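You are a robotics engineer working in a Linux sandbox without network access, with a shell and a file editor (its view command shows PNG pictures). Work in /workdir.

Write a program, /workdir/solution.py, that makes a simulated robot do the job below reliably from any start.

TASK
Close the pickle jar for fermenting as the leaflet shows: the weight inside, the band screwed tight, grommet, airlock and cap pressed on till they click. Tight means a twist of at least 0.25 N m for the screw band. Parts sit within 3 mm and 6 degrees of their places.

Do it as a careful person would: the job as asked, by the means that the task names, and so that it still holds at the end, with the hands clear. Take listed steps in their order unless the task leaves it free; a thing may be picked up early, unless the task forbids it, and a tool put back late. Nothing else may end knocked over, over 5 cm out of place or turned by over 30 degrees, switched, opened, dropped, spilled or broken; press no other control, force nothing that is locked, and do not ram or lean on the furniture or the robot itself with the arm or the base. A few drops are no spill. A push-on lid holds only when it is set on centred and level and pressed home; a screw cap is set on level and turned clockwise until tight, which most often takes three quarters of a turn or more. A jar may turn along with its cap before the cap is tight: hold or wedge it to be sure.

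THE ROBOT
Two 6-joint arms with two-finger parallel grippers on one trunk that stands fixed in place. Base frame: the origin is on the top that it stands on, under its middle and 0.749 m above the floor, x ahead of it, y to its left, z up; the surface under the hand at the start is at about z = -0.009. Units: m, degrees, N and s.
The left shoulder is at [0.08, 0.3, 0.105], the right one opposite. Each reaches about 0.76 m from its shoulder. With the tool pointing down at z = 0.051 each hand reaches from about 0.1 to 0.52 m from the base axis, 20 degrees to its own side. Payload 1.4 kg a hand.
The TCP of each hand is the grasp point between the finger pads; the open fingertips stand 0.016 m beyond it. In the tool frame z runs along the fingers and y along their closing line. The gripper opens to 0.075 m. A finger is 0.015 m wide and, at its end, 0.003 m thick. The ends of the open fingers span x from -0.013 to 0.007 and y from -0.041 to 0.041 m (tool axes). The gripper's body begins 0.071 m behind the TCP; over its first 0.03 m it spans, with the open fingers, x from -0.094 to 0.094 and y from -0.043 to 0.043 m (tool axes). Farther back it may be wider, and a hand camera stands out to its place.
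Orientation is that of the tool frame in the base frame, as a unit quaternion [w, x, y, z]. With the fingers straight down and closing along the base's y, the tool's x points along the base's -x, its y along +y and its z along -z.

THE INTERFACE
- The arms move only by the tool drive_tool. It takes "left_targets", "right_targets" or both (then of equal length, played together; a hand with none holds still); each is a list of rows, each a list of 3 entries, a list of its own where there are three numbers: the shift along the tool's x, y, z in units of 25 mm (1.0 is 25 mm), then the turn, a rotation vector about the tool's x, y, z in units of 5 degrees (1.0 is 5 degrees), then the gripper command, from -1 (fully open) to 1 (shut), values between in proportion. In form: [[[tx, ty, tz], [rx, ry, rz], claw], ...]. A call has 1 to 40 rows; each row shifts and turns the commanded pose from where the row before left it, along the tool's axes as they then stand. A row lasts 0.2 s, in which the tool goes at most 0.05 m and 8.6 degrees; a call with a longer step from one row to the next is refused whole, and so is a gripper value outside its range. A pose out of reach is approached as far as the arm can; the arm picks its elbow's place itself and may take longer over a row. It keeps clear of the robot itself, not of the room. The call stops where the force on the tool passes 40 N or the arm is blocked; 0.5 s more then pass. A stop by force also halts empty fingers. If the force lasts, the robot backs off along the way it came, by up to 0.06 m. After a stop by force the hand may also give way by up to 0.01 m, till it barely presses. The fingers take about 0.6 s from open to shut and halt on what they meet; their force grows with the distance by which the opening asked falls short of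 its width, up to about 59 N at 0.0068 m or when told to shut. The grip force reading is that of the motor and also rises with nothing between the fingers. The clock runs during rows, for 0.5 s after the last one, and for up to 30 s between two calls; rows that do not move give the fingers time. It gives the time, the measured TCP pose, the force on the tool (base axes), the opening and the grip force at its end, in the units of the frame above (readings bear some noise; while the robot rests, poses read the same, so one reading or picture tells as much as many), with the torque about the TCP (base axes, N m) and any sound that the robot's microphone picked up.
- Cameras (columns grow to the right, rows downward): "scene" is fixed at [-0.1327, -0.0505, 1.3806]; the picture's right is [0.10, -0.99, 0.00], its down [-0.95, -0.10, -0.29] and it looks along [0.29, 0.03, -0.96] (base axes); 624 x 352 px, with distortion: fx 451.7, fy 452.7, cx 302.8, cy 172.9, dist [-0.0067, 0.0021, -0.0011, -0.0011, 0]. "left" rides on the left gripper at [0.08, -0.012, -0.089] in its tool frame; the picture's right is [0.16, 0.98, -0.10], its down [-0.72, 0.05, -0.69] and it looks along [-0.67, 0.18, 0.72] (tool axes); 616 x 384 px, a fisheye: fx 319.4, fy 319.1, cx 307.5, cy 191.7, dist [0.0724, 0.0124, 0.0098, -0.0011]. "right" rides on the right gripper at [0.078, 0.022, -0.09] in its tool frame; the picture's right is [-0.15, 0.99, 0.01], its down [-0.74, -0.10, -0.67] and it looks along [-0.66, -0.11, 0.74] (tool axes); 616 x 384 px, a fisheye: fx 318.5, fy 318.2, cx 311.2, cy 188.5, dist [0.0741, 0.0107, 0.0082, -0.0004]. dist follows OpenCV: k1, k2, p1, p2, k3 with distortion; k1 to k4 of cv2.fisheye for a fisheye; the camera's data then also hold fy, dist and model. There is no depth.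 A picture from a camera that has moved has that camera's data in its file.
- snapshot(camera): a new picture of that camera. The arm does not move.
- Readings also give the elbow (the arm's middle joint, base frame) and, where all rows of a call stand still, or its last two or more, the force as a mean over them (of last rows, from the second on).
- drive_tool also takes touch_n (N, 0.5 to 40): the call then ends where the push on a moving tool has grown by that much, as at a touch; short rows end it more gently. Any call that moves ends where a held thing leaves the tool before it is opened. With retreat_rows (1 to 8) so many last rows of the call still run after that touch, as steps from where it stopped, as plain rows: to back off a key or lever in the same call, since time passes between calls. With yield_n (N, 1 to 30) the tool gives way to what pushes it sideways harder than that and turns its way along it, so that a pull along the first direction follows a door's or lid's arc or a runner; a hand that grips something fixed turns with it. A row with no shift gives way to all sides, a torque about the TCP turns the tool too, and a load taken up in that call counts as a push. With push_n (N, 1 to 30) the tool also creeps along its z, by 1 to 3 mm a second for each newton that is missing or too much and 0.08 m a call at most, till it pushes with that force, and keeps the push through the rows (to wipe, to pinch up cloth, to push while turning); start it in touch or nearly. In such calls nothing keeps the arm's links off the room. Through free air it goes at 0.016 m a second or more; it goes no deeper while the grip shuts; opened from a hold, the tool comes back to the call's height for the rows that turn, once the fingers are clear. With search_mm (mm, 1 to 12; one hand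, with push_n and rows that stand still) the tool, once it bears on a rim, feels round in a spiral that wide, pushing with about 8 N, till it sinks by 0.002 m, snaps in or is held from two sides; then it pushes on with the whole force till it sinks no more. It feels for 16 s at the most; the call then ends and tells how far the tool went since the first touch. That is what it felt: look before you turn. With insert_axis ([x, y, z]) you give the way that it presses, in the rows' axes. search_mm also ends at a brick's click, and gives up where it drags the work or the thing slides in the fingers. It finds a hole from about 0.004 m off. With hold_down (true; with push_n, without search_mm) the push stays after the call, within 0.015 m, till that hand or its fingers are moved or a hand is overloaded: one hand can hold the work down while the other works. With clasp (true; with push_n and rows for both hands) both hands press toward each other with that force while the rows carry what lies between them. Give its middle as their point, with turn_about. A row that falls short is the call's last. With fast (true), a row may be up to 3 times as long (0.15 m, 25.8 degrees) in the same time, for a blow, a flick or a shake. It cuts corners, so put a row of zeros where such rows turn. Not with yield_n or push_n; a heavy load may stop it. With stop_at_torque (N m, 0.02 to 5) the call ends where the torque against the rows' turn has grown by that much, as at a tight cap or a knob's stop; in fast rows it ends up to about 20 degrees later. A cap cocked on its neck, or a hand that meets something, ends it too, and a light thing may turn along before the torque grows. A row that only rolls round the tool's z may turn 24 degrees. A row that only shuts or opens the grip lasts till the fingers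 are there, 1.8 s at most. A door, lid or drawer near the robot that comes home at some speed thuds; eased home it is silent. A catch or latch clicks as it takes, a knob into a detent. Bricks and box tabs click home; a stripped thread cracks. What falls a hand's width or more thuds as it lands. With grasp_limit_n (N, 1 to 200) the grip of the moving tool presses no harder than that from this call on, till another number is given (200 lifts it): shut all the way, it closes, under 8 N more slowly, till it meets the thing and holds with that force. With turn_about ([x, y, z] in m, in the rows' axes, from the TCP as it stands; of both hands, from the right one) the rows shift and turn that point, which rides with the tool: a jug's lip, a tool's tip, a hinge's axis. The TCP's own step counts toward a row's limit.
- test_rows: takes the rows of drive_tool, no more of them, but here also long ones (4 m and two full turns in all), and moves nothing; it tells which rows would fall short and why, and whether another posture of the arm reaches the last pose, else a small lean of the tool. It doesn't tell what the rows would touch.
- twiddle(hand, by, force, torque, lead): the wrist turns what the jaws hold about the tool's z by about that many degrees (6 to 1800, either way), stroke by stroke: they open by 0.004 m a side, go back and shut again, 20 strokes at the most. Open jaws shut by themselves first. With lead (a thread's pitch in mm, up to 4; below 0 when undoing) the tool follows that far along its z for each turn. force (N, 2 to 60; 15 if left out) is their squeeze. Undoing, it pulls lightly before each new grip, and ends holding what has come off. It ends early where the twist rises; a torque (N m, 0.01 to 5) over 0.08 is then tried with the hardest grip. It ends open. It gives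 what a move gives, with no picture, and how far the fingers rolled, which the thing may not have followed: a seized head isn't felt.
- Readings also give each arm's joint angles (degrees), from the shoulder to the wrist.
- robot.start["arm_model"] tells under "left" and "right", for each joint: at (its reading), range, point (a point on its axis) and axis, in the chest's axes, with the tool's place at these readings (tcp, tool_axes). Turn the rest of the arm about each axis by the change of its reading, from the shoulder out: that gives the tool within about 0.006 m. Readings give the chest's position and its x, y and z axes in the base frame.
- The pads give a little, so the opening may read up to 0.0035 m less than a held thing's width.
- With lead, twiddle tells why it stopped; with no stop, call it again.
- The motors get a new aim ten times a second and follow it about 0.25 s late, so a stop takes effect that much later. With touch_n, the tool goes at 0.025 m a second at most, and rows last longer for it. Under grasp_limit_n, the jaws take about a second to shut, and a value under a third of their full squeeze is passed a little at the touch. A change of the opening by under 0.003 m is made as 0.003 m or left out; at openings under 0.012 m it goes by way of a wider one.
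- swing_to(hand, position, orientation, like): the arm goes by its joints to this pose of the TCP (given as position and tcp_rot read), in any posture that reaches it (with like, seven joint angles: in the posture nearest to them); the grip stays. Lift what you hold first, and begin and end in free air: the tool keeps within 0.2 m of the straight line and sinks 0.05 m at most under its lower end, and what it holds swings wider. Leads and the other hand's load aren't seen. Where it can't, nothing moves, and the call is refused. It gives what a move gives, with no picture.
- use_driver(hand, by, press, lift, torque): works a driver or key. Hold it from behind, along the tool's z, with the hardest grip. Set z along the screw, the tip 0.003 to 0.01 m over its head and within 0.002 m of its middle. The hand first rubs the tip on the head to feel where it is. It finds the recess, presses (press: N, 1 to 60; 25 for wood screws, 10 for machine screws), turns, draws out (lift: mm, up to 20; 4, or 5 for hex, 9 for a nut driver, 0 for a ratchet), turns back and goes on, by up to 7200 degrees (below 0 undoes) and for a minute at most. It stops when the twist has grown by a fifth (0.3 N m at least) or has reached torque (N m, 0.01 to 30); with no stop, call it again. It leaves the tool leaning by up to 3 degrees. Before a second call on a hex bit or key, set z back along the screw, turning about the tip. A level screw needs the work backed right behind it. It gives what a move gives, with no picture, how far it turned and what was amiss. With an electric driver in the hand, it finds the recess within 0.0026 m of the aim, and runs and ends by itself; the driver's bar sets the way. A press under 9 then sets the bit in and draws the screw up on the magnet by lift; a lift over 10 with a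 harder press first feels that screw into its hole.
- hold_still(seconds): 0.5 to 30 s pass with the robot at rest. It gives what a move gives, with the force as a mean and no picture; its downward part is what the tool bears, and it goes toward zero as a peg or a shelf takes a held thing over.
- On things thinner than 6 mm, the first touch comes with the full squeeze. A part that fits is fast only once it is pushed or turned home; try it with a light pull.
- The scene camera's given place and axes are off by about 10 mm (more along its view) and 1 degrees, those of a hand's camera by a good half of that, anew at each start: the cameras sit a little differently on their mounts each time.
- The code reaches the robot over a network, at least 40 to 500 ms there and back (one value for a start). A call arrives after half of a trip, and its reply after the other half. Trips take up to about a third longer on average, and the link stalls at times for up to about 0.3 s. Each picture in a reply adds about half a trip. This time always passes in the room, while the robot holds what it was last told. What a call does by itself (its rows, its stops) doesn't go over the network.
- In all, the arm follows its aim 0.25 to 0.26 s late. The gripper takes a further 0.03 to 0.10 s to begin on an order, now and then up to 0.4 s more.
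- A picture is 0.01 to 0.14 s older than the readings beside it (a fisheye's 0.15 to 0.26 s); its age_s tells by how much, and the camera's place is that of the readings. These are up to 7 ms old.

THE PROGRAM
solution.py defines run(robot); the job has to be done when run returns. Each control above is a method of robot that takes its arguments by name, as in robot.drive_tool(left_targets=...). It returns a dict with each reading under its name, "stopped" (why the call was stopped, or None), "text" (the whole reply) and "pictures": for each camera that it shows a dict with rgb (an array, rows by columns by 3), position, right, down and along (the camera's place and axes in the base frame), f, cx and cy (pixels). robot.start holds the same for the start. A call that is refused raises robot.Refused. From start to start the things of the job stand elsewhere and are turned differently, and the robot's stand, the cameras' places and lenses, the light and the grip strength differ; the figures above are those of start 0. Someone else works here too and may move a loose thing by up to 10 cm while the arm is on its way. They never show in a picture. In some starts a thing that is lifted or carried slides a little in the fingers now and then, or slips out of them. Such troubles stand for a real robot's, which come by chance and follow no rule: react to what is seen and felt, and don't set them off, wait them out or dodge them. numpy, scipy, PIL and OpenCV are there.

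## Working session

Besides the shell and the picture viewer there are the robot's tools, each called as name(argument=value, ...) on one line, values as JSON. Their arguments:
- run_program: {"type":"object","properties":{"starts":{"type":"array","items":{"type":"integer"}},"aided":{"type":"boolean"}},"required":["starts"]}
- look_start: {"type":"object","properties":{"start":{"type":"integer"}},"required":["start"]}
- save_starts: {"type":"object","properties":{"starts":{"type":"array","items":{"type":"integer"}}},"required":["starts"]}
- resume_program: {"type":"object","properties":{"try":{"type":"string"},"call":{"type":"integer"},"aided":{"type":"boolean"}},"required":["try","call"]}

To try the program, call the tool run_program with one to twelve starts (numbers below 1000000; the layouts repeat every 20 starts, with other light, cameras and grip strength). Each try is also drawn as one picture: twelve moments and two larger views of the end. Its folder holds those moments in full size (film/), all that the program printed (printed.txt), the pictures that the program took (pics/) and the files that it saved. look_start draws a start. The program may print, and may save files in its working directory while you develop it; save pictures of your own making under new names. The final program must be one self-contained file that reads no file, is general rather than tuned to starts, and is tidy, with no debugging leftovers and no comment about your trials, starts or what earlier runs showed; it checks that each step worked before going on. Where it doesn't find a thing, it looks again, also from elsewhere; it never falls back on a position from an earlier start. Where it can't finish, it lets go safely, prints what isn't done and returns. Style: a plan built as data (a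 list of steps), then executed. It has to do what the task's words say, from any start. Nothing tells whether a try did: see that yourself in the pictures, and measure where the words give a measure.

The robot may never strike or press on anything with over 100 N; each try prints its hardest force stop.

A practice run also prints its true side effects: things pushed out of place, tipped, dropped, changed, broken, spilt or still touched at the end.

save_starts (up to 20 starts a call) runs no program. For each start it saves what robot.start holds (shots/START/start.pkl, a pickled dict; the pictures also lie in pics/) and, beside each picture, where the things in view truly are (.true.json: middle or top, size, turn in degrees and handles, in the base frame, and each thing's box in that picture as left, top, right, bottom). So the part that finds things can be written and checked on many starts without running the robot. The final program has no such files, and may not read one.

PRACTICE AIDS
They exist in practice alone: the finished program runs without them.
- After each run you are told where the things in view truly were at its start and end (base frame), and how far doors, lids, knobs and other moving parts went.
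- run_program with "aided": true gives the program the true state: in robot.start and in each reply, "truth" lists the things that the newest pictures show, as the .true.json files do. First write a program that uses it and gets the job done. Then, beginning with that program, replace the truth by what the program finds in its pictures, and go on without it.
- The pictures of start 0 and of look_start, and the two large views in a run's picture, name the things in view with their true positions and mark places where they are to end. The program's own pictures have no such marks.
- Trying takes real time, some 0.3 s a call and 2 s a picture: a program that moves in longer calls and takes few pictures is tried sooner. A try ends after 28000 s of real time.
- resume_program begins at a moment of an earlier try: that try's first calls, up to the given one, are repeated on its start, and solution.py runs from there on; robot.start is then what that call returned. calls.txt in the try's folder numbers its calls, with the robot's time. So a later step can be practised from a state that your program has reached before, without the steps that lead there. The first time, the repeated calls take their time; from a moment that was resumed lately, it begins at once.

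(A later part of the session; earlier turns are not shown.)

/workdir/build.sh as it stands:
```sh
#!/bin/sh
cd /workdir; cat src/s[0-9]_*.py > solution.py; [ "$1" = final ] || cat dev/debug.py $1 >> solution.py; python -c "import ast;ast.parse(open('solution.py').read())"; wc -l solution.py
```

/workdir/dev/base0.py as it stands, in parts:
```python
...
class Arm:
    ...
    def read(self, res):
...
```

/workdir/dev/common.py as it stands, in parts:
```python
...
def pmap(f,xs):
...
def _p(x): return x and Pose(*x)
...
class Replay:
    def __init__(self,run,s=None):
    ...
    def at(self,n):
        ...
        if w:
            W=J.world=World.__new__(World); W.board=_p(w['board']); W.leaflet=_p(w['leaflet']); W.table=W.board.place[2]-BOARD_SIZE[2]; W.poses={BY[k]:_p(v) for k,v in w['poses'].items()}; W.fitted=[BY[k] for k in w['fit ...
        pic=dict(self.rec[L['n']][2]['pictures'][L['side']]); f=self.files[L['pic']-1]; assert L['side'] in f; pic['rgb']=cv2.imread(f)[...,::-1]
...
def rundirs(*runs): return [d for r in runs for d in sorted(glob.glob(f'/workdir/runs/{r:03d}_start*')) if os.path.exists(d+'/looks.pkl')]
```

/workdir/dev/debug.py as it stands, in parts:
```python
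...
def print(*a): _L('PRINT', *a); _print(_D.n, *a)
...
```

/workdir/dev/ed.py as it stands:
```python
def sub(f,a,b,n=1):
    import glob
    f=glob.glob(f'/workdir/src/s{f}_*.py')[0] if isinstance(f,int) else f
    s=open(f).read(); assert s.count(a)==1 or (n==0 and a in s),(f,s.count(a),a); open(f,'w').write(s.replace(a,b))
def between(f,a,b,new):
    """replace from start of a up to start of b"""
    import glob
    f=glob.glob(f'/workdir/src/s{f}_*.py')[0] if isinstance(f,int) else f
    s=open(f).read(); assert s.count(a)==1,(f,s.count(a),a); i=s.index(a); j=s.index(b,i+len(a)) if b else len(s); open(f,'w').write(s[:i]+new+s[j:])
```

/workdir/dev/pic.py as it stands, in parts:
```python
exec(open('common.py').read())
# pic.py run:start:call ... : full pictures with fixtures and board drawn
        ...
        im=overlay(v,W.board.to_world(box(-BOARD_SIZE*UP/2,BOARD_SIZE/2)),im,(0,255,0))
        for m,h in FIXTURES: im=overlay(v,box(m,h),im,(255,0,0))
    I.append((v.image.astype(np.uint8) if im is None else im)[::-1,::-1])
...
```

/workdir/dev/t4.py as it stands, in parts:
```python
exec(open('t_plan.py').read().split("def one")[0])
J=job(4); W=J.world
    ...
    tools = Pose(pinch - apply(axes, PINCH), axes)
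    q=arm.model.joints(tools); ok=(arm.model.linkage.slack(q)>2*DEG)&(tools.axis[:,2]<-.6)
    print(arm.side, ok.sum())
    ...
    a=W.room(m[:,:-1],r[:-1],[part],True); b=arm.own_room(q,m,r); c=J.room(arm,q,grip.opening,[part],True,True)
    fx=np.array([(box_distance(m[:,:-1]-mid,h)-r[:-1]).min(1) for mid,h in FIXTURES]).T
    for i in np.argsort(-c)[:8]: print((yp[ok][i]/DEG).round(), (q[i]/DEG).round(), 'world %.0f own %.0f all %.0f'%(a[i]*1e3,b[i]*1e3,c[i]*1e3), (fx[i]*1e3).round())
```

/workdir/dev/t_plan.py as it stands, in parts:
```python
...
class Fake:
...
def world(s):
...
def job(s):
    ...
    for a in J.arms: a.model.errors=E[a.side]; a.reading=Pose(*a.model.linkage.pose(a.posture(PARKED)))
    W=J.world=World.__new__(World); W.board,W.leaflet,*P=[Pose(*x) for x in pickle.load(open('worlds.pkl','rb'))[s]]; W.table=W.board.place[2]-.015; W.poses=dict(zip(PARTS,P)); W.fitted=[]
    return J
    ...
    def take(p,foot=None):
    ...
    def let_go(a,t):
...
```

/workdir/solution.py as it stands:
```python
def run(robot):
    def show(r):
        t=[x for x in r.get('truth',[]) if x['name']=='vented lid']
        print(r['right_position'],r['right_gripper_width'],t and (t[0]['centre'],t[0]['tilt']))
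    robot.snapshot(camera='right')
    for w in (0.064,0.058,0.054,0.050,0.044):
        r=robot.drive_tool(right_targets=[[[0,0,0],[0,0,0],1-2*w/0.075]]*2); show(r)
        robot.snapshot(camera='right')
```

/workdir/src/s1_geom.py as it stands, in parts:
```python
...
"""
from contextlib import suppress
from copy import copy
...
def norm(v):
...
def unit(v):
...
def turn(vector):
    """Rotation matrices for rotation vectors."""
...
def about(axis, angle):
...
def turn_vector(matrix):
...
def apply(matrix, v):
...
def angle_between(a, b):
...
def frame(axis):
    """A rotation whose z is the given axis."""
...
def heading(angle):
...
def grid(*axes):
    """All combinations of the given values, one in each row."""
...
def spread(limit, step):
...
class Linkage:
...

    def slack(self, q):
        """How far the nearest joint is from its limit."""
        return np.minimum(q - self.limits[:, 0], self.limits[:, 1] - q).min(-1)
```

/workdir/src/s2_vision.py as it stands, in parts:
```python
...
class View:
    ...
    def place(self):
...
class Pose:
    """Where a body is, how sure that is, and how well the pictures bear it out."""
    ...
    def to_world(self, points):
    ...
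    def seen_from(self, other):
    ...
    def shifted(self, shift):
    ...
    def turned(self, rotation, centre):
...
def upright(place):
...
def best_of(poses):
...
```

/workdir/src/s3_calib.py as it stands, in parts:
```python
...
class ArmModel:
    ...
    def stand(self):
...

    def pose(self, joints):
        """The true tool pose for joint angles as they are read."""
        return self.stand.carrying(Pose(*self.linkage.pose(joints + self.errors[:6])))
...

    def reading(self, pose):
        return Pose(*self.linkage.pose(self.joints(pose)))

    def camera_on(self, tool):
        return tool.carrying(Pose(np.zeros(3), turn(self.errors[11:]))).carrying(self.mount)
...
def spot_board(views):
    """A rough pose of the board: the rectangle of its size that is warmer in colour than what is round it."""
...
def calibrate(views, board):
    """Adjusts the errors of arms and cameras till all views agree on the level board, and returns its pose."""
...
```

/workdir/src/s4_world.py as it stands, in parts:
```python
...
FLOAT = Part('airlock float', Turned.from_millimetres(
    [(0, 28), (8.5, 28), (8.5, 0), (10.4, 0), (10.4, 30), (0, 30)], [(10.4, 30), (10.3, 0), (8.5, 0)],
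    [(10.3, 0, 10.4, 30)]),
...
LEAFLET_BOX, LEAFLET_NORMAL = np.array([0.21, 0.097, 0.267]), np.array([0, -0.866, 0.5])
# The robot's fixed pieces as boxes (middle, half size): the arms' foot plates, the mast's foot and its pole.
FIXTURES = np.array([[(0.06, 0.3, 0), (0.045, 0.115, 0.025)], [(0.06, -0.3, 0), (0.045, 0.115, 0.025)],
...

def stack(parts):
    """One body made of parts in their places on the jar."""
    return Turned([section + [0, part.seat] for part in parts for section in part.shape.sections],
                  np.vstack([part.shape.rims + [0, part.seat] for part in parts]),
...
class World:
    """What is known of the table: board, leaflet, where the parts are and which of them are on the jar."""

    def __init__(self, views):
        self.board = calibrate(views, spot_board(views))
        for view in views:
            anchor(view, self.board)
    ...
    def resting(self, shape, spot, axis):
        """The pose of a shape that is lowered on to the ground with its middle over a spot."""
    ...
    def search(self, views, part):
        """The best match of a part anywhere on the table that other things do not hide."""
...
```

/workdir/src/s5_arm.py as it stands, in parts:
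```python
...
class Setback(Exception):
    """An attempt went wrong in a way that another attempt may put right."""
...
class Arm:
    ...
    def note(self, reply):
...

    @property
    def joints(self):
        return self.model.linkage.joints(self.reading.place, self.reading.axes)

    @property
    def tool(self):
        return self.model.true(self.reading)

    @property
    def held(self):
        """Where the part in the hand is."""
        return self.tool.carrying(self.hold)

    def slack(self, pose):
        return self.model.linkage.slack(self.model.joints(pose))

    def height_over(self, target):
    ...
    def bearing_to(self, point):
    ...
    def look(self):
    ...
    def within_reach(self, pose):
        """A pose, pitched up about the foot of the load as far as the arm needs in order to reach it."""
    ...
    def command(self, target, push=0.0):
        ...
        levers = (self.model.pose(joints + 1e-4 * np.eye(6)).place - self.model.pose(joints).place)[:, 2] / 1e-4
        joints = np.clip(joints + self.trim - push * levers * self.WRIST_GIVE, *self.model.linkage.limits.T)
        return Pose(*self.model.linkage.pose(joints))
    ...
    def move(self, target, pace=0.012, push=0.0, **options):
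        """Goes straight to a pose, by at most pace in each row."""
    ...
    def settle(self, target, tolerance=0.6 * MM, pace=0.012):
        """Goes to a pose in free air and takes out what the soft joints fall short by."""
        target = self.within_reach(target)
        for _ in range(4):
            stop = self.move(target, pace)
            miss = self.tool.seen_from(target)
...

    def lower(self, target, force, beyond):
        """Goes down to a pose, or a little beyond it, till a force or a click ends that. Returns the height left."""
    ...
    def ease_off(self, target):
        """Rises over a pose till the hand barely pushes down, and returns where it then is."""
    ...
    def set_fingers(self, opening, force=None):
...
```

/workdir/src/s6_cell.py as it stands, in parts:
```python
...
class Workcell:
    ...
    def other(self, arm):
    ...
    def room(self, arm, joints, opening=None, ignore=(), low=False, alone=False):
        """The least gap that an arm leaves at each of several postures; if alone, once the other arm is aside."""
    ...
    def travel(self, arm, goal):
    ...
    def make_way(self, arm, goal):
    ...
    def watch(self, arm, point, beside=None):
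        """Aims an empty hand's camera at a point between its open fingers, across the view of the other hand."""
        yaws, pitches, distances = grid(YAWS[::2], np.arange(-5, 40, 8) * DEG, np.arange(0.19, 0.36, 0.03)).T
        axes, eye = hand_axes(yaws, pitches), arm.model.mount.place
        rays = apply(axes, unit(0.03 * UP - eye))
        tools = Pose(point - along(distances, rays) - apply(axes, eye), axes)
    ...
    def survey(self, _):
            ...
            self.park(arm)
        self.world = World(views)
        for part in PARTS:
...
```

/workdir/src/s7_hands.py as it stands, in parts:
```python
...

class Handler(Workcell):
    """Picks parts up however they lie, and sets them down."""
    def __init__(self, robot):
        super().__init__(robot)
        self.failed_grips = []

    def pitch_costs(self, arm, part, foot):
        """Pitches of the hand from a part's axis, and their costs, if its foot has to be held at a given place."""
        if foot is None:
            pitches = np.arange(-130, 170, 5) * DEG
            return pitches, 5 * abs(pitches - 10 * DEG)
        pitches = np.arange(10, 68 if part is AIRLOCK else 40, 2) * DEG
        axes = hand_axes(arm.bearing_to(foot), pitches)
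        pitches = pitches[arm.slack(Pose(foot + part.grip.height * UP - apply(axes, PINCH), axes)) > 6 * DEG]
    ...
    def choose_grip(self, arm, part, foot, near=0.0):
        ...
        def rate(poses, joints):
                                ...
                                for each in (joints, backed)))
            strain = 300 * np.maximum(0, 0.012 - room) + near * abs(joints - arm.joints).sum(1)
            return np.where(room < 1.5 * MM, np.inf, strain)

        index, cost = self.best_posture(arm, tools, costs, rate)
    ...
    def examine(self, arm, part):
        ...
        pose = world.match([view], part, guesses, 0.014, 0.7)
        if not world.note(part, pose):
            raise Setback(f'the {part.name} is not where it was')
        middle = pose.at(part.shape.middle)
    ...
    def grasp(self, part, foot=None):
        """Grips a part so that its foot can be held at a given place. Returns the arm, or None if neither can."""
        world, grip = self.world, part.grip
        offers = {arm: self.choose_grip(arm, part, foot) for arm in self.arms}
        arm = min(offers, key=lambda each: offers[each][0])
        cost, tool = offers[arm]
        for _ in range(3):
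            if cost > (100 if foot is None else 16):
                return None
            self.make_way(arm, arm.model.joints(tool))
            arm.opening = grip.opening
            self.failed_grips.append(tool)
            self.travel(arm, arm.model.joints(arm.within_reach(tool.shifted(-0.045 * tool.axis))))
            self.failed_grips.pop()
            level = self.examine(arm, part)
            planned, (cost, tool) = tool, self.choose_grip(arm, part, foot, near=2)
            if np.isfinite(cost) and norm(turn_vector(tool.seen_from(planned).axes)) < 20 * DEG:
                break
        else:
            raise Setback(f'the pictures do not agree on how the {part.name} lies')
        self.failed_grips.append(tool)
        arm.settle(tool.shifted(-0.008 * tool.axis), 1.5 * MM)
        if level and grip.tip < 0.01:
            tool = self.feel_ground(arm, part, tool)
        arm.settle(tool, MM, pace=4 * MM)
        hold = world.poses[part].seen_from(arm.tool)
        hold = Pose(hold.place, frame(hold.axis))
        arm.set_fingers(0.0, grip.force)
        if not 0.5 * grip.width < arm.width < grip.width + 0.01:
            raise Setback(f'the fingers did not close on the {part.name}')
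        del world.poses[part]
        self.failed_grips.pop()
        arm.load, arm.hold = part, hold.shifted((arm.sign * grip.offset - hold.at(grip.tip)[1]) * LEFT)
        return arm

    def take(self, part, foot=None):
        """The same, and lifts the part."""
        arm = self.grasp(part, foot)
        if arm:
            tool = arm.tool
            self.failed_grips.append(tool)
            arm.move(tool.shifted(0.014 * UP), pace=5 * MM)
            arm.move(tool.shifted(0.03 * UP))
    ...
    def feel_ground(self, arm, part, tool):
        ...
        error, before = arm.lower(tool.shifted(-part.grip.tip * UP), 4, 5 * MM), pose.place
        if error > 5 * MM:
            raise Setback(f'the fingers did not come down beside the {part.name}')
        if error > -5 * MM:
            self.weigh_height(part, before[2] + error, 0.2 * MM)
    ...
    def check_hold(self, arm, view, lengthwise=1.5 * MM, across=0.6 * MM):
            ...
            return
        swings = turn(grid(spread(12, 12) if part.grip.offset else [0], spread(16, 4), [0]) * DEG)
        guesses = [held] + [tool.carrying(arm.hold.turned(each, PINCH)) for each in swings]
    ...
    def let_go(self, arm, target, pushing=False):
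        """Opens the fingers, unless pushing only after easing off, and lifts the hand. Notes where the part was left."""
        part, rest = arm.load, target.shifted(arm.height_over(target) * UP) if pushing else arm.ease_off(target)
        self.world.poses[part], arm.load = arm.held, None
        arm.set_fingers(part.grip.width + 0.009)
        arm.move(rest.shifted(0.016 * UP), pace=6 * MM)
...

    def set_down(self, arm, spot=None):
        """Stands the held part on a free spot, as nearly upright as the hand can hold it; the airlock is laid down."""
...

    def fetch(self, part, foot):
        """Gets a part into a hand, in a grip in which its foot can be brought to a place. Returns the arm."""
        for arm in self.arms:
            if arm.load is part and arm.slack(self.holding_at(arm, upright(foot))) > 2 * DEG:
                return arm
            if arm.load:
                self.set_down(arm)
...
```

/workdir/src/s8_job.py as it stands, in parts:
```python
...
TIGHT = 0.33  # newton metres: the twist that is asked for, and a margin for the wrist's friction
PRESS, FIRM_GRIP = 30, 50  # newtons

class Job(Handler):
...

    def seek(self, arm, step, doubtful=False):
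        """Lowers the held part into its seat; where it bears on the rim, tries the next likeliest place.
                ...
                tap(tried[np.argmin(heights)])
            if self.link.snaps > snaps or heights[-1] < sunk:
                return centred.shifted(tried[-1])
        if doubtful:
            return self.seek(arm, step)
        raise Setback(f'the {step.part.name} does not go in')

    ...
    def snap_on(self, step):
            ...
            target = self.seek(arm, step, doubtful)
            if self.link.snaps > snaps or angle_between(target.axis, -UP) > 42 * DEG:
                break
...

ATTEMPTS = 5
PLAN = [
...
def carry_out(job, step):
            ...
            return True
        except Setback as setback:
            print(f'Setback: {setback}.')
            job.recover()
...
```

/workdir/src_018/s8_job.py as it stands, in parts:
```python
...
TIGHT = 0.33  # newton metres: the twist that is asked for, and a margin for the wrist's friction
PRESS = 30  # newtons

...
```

View /workdir/v/a.png

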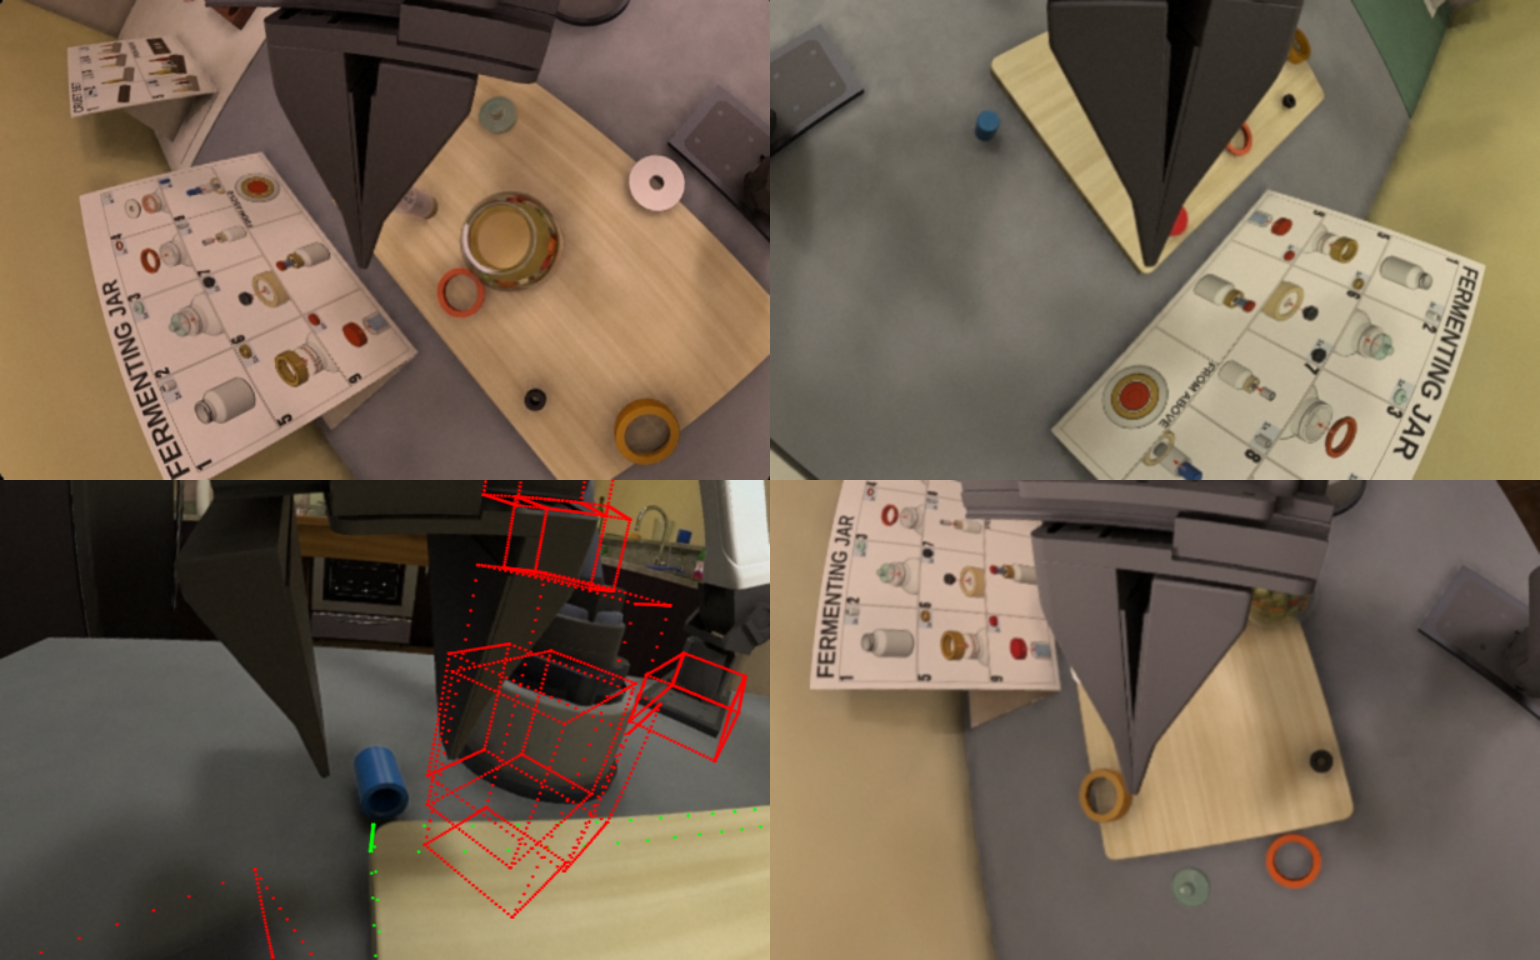

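```bash
cd /workdir && cp -r src src_020 && cd dev && cat > e.py <<'EOF'
from ed import *
# limits
between(1, '\n    def slack(self, q):', None, '')
sub(3, '''    def pose(self, joints):
        """The true tool pose''', '''    @property
    def limits(self):
        """The least and the greatest readings of the joints at which their true angles are in range too."""
        return np.clip(self.linkage.limits.T - self.errors[:6], *self.linkage.limits.T)

    def slack(self, joints):
        """How far the nearest joint is from its limit."""
        low, high = self.limits
        return np.minimum(joints - low, high - joints).min(-1)

    def pose(self, joints):
        """The true tool pose''')
between(3, '    def reading(self, pose):', '    def camera_on', '')
sub(5, 'self.model.linkage.slack', 'self.model.slack')
sub(5, '*self.model.linkage.limits.T)', '*self.model.limits)')
sub(6, 'arm.model.linkage.slack', 'arm.model.slack', 0)
# settle
between(5, '        for _ in range(4):\n            stop = self.move(target, pace)', '    def lower', '''        for attempt in range(8):
            stop = self.move(target, pace)
            miss = self.tool.seen_from(target)
            if stop or norm(miss.place) > (0.003 if norm(self.force) > 13 else 0.018):
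                raise Setback('the hand met something on its way')
            if max(norm(miss.place), 0.025 * norm(turn_vector(miss.axes))) < max(tolerance, attempt * 0.3 * MM):
                return
            self.trim += 0.8 * (self.model.joints(target) - self.joints)
        raise Setback('the hand does not come to rest where it should')

''')
# fixtures
between(4, "# The robot's fixed pieces", '\n\ndef stack', '''# The robot's fixed pieces as boxes (middle, half size): the plate under each arm, and the camera's mast.
FOOT_PLATE = np.array([0.04, 0.104, 0.021])
MAST = np.array([[(0, 0, 0), (0.056, 0.033, 0.045)], [(0, 0, 0), (0.033, 0.056, 0.045)],
                 [(0, 0, 0), (0.042, 0.038, 0.1)], [(-0.013, 0, 0.12), (0.026, 0.018, 0.02)],
                 [(-0.031, 0, 0.17), (0.03, 0.018, 0.03)], [(-0.097, 0, 0.35), (0.074, 0.018, 0.15)]])
''')
sub(4, '''    def __init__(self, views):
        self.board = calibrate(views, spot_board(views))
''', '''    def __init__(self, views, arms):
        self.board = calibrate(views, spot_board(views))
        self.fixtures = [(arm.model.stand.to_world(arm.model.linkage.base), FOOT_PLATE) for arm in arms] + list(MAST)
''')
sub(4, 'in FIXTURES]', 'in self.fixtures]', 0)
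sub(6, 'World(views)', 'World(views, self.arms)')
FX='W.fixtures=[(a.model.stand.to_world(a.model.linkage.base), FOOT_PLATE) for a in J.arms]+list(MAST); '
sub('common.py', "W.board=_p(w['board']); ", "W.board=_p(w['board']); "+FX)
sub('t_plan.py', "W.table=W.board.place[2]-.015; ", "W.table=W.board.place[2]-.015; "+FX)
sub('pic.py','FIXTURES','W.fixtures')
# shapes
sub(4, '''[(0, 28), (8.5, 28), (8.5, 0), (10.4, 0), (10.4, 30), (0, 30)], [(10.4, 30), (10.3, 0), (8.5, 0)],''', '''[(0, 27), (7.5, 27), (7.5, 0), (10.4, 0), (10.4, 30), (0, 30)], [(10.4, 30), (10.3, 0), (7.5, 0)],''')
# grasp
between(7, '''        world, grip = self.world, part.grip
        offers =''', '    def take(self', '''        world, grip = self.world, part.grip
        for _ in range(4):
            offers = {arm: self.choose_grip(arm, part, foot) for arm in self.arms}
            arm = min(offers, key=lambda each: offers[each][0])
            cost, planned = offers[arm]
            if cost > (100 if foot is None else 16):
                return None
            self.make_way(arm, arm.model.joints(planned))
            arm.opening = grip.opening
            with self.trying(planned):
                self.travel(arm, arm.model.joints(arm.within_reach(planned.shifted(-0.045 * planned.axis))))
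            level = self.examine(arm, part)
            cost, tool = self.choose_grip(arm, part, foot, near=2)
            change = tool.seen_from(planned)
            if np.isfinite(cost) and norm(change.place) < 0.02 and norm(turn_vector(change.axes)) < 20 * DEG:
                with self.trying(tool):
                    self.close_on(arm, part, tool, level)
                return arm
        raise Setback(f'the pictures do not agree on how the {part.name} lies')

    def close_on(self, arm, part, tool, level):
        """Brings the open fingers from close by to a tool pose, and shuts them on the part."""
        grip = part.grip
        arm.settle(tool.shifted(-0.008 * tool.axis), 1.5 * MM)
        if level and part not in (JAR, WEIGHT, AIRLOCK):
            tool = self.feel_ground(arm, part, tool)
        for _ in range(3):
            arm.opening = grip.opening
            arm.settle(tool, MM, pace=4 * MM)
            arm.set_fingers(0.0, LIGHT_GRIP)
            if arm.height_over(tool) < 1.5 * MM:
                break
            arm.set_fingers(grip.opening)
        hold = self.world.poses[part].seen_from(arm.tool)
        arm.set_fingers(0.0, grip.force)
        if not 0.5 * grip.width < arm.width < grip.width + 0.01:
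            raise Setback(f'the fingers did not close on the {part.name}')
        del self.world.poses[part]
        centring = (arm.sign * grip.offset - hold.at(grip.tip)[1]) * LEFT
        arm.load, arm.hold = part, Pose(hold.place + centring, frame(hold.axis))

''')
sub(7, "            arm.opening = grip.opening\n            arm.settle(tool, MM, pace", "            arm.settle(tool, MM, pace")
sub(7, "        world, grip = self.world, part.grip\n        for _ in range(4):", "        for _ in range(4):")
sub(7, "            arm.opening = grip.opening\n            with", "            arm.opening = part.grip.opening\n            with")
sub(7, '''            self.failed_grips.append(tool)
            arm.move(tool.shifted(0.014 * UP), pace=5 * MM)
            arm.move(tool.shifted(0.03 * UP))
            self.failed_grips.pop()
''', '''            with self.trying(tool):
                arm.move(tool.shifted(0.014 * UP), pace=5 * MM)
                arm.move(tool.shifted(0.03 * UP))
''')
sub(7, '''        self.failed_grips = []
''', '''        self.failed_grips = []

    @contextmanager
    def trying(self, tool):
        """Remembers a grip if what is done with it fails, so that another one is tried next."""
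        self.failed_grips.append(tool)
        yield
        self.failed_grips.pop()
''')
sub(7, 'class Handler(Workcell):', 'LIGHT_GRIP, FIRM_GRIP = 8, 50  # newtons\n\n\nclass Handler(Workcell):')
sub(8, 'PRESS, FIRM_GRIP = 30, 50  # newtons', 'PRESS = 30  # newtons')
sub(1, 'from contextlib import suppress', 'from contextlib import contextmanager, suppress')
sub(7, '''        if error > 5 * MM:
            raise''', '''        if error > max(5 * MM, part.grip.tip):
            raise''')
sub(7, '        if error > -5 * MM:', '        if abs(error) < 5 * MM:')
sub(7, "swings = turn(grid(spread(12, 12) if part.grip.offset else [0], spread(16, 4), [0]) * DEG)", "swings = turn(grid(spread(12, 12) if part.grip.offset else [0], spread(40, 4), [0]) * DEG)")
sub(7, '''        if not world.note(part, pose):
            raise Setback(f'the {part.name} is not where it was')''', '''        if pose.support < 2 * part.proof:
            pose = best_of([pose, world.search([view], part)])
        if not world.note(part, pose):
            raise Setback(f'the {part.name} is not where it was')''')
between(7, '    def set_down(self', '    def fetch(self', '''    def way_down(self, arm, spot, drop):
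        """The cost of the best way to leave the held part at a spot, letting it fall by drop, and its tool pose."""
        part, outward = arm.load, arm.bearing_to(spot)
        level, yaws = self.holding_at(arm, upright(spot)), about(UP, YAWS[::2])
        rests = np.radians([90] if part is AIRLOCK else [rest for rest in part.rests if rest <= 90])
        tools, costs = [], []
        for tilt in spread(90, 5) * DEG:
            tipping = about(heading(outward + np.pi / 2), tilt)
            rest = self.world.resting(part.shape, spot, tipping @ UP)
            tools.append(level.turned(tipping, spot).shifted(rest.place - spot + drop * UP).turned(yaws, spot))
            costs.append(min(20 * abs(abs(tilt) - rests) + 5 * rests) + 3 * apply(yaws, rest.axis) @ heading(outward))
        tools = Pose(np.vstack([tool.place for tool in tools]), np.vstack([tool.axes for tool in tools]))

        def rate(_, joints):
            return crowding(self.room(arm, joints, part.grip.opening, low=True, alone=True))

        index, cost = self.best_posture(arm, tools, np.concatenate(costs), rate)
        return cost + 150 * drop, tools[index]

    def set_down(self, arm, spot=None):
        """Stands the held part on a free spot as nearly upright as the hand can hold it, or else lays it down."""
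        part = arm.load
        spots = self.free_spots(part, [arm], 3) if spot is None else [spot]
        for spot, drop in product(spots, (0, 0.045)):
            cost, target = self.way_down(arm, spot, drop)
            if cost < 26 + 300 * drop:
                self.travel(arm, arm.model.joints(arm.within_reach(target.shifted(0.025 * UP))))
                arm.settle(target.shifted(8 * MM * UP), 2 * MM)
                arm.lower(target, 10 if part is JAR else 3, 6 * MM)
                return self.let_go(arm, target)
        raise Setback(f'there is no way to set the {part.name} down')

    def rearrange(self, part):
        """Moves a part that cannot be gripped well as it lies, or else a neighbour that is in the way."""
        poses = self.world.poses
        gaps = {each: norm((pose.place - poses[part].place) * FLAT) for each, pose in poses.items()
                if each is part or each not in (AIRLOCK, JAR)}
        for each in sorted(gaps, key=gaps.get):
            arm = gaps[each] < 0.11 and self.take(each)
            if arm:
                return self.set_down(arm)
        del poses[part]
        raise Setback(f'there is no way to grip the {part.name}')

''')
sub(7, '''            strain = 300 * np.maximum(0, 0.012 - room) + near * abs(joints - arm.joints).sum(1)
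            return np.where(room < 1.5 * MM, np.inf, strain)
''', '''            return crowding(room) + near * abs(joints - arm.joints).sum(1)
''')
sub(7, 'class Handler(Workcell):', '''def crowding(room):
    """The cost of leaving little room round the hand."""
    return np.where(room < 1.5 * MM, np.inf, 300 * np.maximum(0, 0.012 - room))


class Handler(Workcell):''')
sub(7, '''            if arm.load is part and arm.slack(self.holding_at(arm, upright(foot))) > 2 * DEG:
                return arm
''', '''            tool = arm.load is part and self.holding_at(arm, upright(foot))
            if tool and arm.slack(tool) > 2 * DEG and angle_between(tool.axis, -UP) < STEEP:
                return arm
''')
sub(7, "        for _ in range(3):\n            arm = self.take(part, foot)", "        for _ in range(4):\n            arm = self.take(part, foot)")
sub(7, 'LIGHT_GRIP, FIRM_GRIP = 8, 50  # newtons\n', 'LIGHT_GRIP, FIRM_GRIP = 8, 50  # newtons\nSTEEP = 42 * DEG  # the greatest pitch of the hand at which it can press a part down\n')
sub(8, '> 42 * DEG', '> STEEP')
# tilt check
sub(8, '''            if self.link.snaps > snaps or heights[-1] < sunk:
                return centred.shifted(tried[-1])
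''', '''            if self.link.snaps > snaps or heights[-1] < sunk:
                if self.link.snaps == snaps:
                    self.check_level(arm)
                return centred.shifted(tried[-1])
''')
sub(8, '''    def seek(self''', '''    def check_level(self, arm):
        """Makes sure that what the held part bears on has not tipped it in the fingers."""
        self.check_hold(arm, self.look(arm))
        if angle_between(arm.held.axis, UP) > 12 * DEG:
            raise Setback(f'the {arm.load.name} has tipped in the fingers')

    def seek(self''')
sub(8, '''            arm.ease_off(target)
        self.let_go''', '''            arm.ease_off(target)
            self.check_level(arm)
        self.let_go''')
sub(8, 'ATTEMPTS = 5', 'ATTEMPTS = 8')
sub(8, '        except Setback as setback:\n            print', '        except (Setback, LookupError, ValueError) as setback:\n            print')
EOF
python e.py && cd .. && ./build.sh && cd dev && cat > t_watch.py <<'EOF'
exec(open('common.py').read())
def one(d):
    R=Replay(d); J=R.job; out=[]; prev=None
    for L in R.looks:
        if L['caller']=='sight_seat' and prev!='sight_seat' and prev!='sight_gap':
            v=R.at(L); W=J.world; arm=v.arm; st=next(s for s in PLAN if s.part is arm.load); o=J.other(arm)
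            arm.reading=Pose(*arm.model.linkage.pose(arm.model.joints(arm.within_reach(J.over_seat(arm,st.entry+.014)))))
            J.travel=lambda a,g: setattr(a,'reading',Pose(*a.model.linkage.pose(g)))
            P=W.poses[JAR].at(st.part.seat+st.entry); ok=J.watch(o,P,beside=arm); ray=P-o.model.camera_on(o.tool).place
            out.append(f"{arm.load.name.split()[-1][:2]}:{o.side[0]}"+(f"{norm(ray)*100:.0f}/{angle_between(ray,P-arm.model.camera_on(arm.tool).place)/DEG:.0f}/e{np.arcsin(-unit(ray)[2])/DEG:.0f}" if ok else '-NO'))
        prev=L['caller']
    print(R.name,(W.poses[JAR].place[:2]*100).round(),*out,flush=True)
pmap(one,rundirs(*map(int,sys.argv[1:])))
EOF
python t_watch.py 20
```

```text
2104 solution.py
020:31 [26. 10.] we:r34/82/e21 ri:r34/84/e21 li:r34/82/e21 ba:r34/83/e21 gr:r34/83/e21 ai:r34/83/e21 fl:r34/86/e21 ca:r34/87/e21
020:34 [28.  1.] we:l31/79/e24 ri:r34/47/e23 li:r34/75/e23 ba:r34/80/e23 gr:l34/75/e24 ai:l34/75/e24 fl:l-NO ca:l31/79/e24
020:35 [28.  3.] we:r31/73/e23 ri:r34/66/e23 li:r31/74/e23 ba:r31/74/e23 gr:r31/74/e23 ai:l-NO fl:l-NO ca:l-NO
020:42 [26.  3.] we:r34/80/e22 ri:r34/83/e22 li:r34/81/e22 ba:r31/91/e22 gr:l34/86/e20 ai:l34/86/e20 fl:l-NO
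020:44 [27.  0.] we:r34/77/e22 ri:r34/80/e22 li:r34/77/e22 ba:r34/77/e22 gr:r34/77/e22 ai:l34/77/e23
020:43 [25.  7.] we:r34/73/e22 ri:r34/76/e22 li:l-NO ba:r34/73/e22 gr:l-NO ai:l-NO fl:r34/76/e22 ca:l-NO ca:r34/76/e22
020:45 [28.  0.] we:r34/78/e20 ri:r34/80/e20 li:r34/77/e20 ba:r34/83/e20 gr:l34/81/e21 ai:l34/78/e21 fl:r34/81/e20 ca:l34/81/e21
020:47 [24.  0.] we:r34/80/e21 ri:r34/73/e21 li:r34/80/e21 ba:l31/88/e22 gr:r34/80/e21 ai:l34/80/e22 fl:l-NO ca:l31/86/e22
020:48 [26. 14.] we:r31/67/e21 ri:r34/71/e21 li:r31/69/e21 ba:r31/87/e21 gr:l-NO ai:r34/77/e21 fl:r31/71/e21 ca:r31/82/e21
020:50 [22.  4.] we:r34/80/e20 ri:l-NO li:r34/80/e20 ba:r34/81/e20 gr:l31/91/e24 ai:r34/80/e20 fl:r34/84/e20 ca:r34/85/e20
020:53 [ 28. -12.] we:l34/72/e23 ri:r-NO
020:56 [28.  3.] we:l31/81/e24 ri:r34/65/e22 li:r31/73/e22 ba:r31/74/e22 gr:l31/86/e24 ai:r31/74/e22 fl:r31/78/e22 ca:l-NO
```

```bash
cd /workdir/dev && cat > e.py <<'EOF'
from ed import *
sub(6, "np.arange(-5, 40, 8) * DEG, np.arange(0.19, 0.36, 0.03)).T", "np.arange(3, 45, 8) * DEG, np.arange(0.19, 0.4, 0.02)).T")
sub(6, "unit(0.03 * UP - eye)", "unit([0.018, 0, 0.03] - eye)")
EOF
python e.py; python t_watch.py 20; python t_pres.py 19 20 | tail -8; cat > t4.py <<'EOF'
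exec(open('t_plan.py').read().split("def one")[0])
J=job(4); W=J.world
for p in [WEIGHT,RING,LID,BAND,GROMMET,AIRLOCK]: del W.poses[p]
W.poses[JAR]=upright(np.array([.27,0,W.table]))
P=W.poses[FLOAT]
for d in grid([-4,0,4],[-4,0,4],[0])*MM:
    W.poses[FLOAT]=P.shifted(d); o=[]
    for a in J.arms:
        c,t=J.choose_grip(a,FLOAT,None); o.append(f'{a.side} {c:.1f} {(a.model.joints(t)/DEG).round()}')
    print(d*1e3,*o)
EOF
python t4.py
```

```text
020:31 [26. 10.] we:r33/83/e20 ri:r33/86/e20 li:r33/84/e20 ba:r33/84/e20 gr:r33/84/e20 ai:r33/84/e20 fl:r31/87/e20 ca:r31/88/e20
020:34 [28.  1.] we:l31/80/e22 ri:r35/68/e21 li:r33/76/e21 ba:r31/81/e21 gr:l33/76/e22 ai:l31/76/e22 fl:l31/80/e22 ca:l31/80/e22
020:42 [26.  3.] we:r33/82/e21 ri:r35/75/e21 li:r33/82/e21 ba:r29/91/e21 gr:l31/88/e18 ai:l31/87/e18 fl:l31/90/e18
020:35 [28.  3.] we:r31/74/e22 ri:r33/66/e22 li:r31/75/e22 ba:r31/75/e22 gr:r31/75/e22 ai:l31/77/e24 fl:l29/81/e24 ca:l31/82/e24
020:44 [27.  0.] we:r33/78/e21 ri:r35/71/e21 li:r33/78/e21 ba:r33/78/e21 gr:r33/78/e21 ai:l33/78/e21
020:43 [25.  7.] we:r33/74/e20 ri:r35/77/e20 li:l33/85/e20 ba:r33/74/e20 gr:l31/87/e20 ai:l31/85/e20 fl:r31/77/e20 ca:l31/78/e20 ca:r31/77/e20
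020:45 [28.  0.] we:r33/79/e18 ri:r35/72/e18 li:r33/79/e18 ba:r31/84/e18 gr:l33/82/e19 ai:l33/80/e19 fl:r31/82/e18 ca:l33/83/e19
020:47 [24.  0.] we:r33/81/e20 ri:r33/84/e20 li:r31/89/e20 ba:l29/89/e20 gr:r33/81/e20 ai:l31/81/e20 fl:l31/86/e20 ca:l31/86/e20
020:48 [26. 14.] we:r31/77/e19 ri:r33/72/e19 li:r31/80/e19 ba:r31/80/e19 gr:l-NO ai:r31/78/e19 fl:r31/82/e19 ca:r29/83/e19
020:50 [22.  4.] we:r31/90/e18 ri:l-NO li:r31/90/e18 ba:r31/91/e18 gr:l31/92/e23 ai:r31/82/e18 fl:r31/85/e18 ca:r31/86/e18
020:53 [ 28. -12.] we:l31/64/e22 ri:r31/68/e20
020:56 [28.  3.] we:l29/81/e22 ri:r33/65/e22 li:r31/74/e22 ba:r31/74/e22 gr:l31/77/e22 ai:r31/74/e22 fl:r29/78/e22 ca:l29/81/e22
screw band 19 mean [ 0.1 -0.1  0.2] sd [0.6 0.7 0.6]
vented lid 19 mean [ 0.4 -0.  -0.2] sd [0.6 0.6 0.6]
sealing ring 22 mean [-0.4  0.3 -1.3] sd [1.  0.9 1.9]
airlock cap 19 mean [-0.4 -0.1 -0.1] sd [0.4 0.5 0.9]
airlock float 18 mean [-0.1  0.5 -0.3] sd [0.6 0.7 0.6]
glass weight 21 mean [-0.8  0.2 -1.2] sd [0.6 0.8 1.1]
grommet 19 mean [-0.3 -0.3 -0.6] sd [0.5 0.6 0.7]
airlock 19 mean [ 0.1 -0.1 -0.2] sd [0.4 0.6 0.8]
[-4. -4.  0.] left 13.9 [-96.  40. -43.  -4.  -7. -71.] right 11.0 [ 138.   93. -123.   35.  -24.  -17.]
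[-4.  0.  0.] left 14.8 [-94.  38. -42.  -6. -11. -69.] right 11.0 [ 137.   92. -122.   35.  -24.  -18.]
[-4.  4.  0.] left inf [-127.   48.  -80.   25.   49.   73.] right 11.0 [ 136.   92. -122.   36.  -24.  -18.]
[ 0. -4.  0.] left 13.8 [-95.  40. -43.  -4.  -7. -70.] right 11.0 [ 137.   94. -123.   35.  -24.  -18.]
[0. 0. 0.] left 14.8 [-94.  38. -42.  -6. -11. -68.] right 11.0 [ 136.   93. -123.   36.  -24.  -18.]
[0. 4. 0.] left inf [-127.   49.  -81.   26.   49.   74.] right 11.0 [ 136.   93. -122.   36.  -24.  -19.]
[ 4. -4.  0.] left 13.8 [-95.  40. -44.  -4.  -7. -70.] right 11.0 [ 136.   94. -124.   35.  -24.  -18.]
[4. 0. 0.] left 14.8 [-93.  38. -42.  -6. -11. -68.] right 11.0 [ 136.   94. -124.   36.  -24.  -19.]
[4. 4. 0.] left inf [-127.   49.  -82.   27.   49.   75.] right 11.8 [ 120.  118. -139.   50.   -1.  -37.]
```

```bash
cd /workdir && ./build.sh && wc -l src/* solution.py && ls dev runs | head -150
```

```text
2104 solution.py
   163 src/s1_geom.py
   354 src/s2_vision.py
   201 src/s3_calib.py
   249 src/s4_world.py
   227 src/s5_arm.py
   170 src/s6_cell.py
   250 src/s7_hands.py
   379 src/s8_job.py
  2104 solution.py
  4097 total
dev:
base0.py
cache
cal.pkl
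cal.py
cam.py
col.pkl
common.py
cr.py
debug.py
e.py
e1.py
e2.py
e3.py
e4.py
e5.py
e6.py
e7.py
e8.py
e9.py
ed.py
fing.pkl
fing2.pkl
fit0.py
fits.pkl
kin.py
lg.py
lg.sh
mkres.py
mv.py
pic.py
poses.pkl
q.py
sheet.py
shp.py
t4.py
t_aa.py
t_aa2.py
t_body.py
t_c2.py
t_cal.py
t_cal2.py
t_cam.py
t_col.py
t_det.py
t_err.py
t_err2.py
t_fing.py
t_fing2.py
t_fing3.py
t_fit.py
t_g.py
t_ins.py
t_ins0.py
t_leaf.py
t_lim.py
t_link.py
t_low.py
t_meet.py
t_mount.py
t_off.py
t_plan.py
t_pose.py
t_pres.py
t_reach.py
t_rz.py
t_s.py
t_shape.py
t_slip.py
t_stiff.py
t_tone.py
t_watch.py
t_x.py
t_zoom.py
tarm.py
tr.py
worlds.pkl

runs:
003_start0
004_start0
004_start1
004_start10
004_start2
004_start3
004_start8
005_start1
005_start3
006_start1
006_start3
007_start1
007_start3
008_start3
009_start3
010_start0
010_start1
010_start10
010_start11
010_start2
010_start3
010_start4
010_start5
010_start6
010_start7
010_start8
010_start9
011_start12
011_start13
011_start14
011_start15
011_start16
011_start17
011_start18
011_start19
012_start1
012_start19
013_start1
013_start14
013_start18
013_start19
014_start1
014_start14
014_start18
014_start19
015_start1
015_start14
015_start19
015_start3
016_start1
016_start14
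016_start19
016_start3
017_start1
017_start15
017_start3
017_start8
018_start1
018_start22
018_start26
018_start3
018_start31
018_start34
018_start38
018_start8
019_start26
019_start31
019_start40
019_start45
019_start47
019_start49
```

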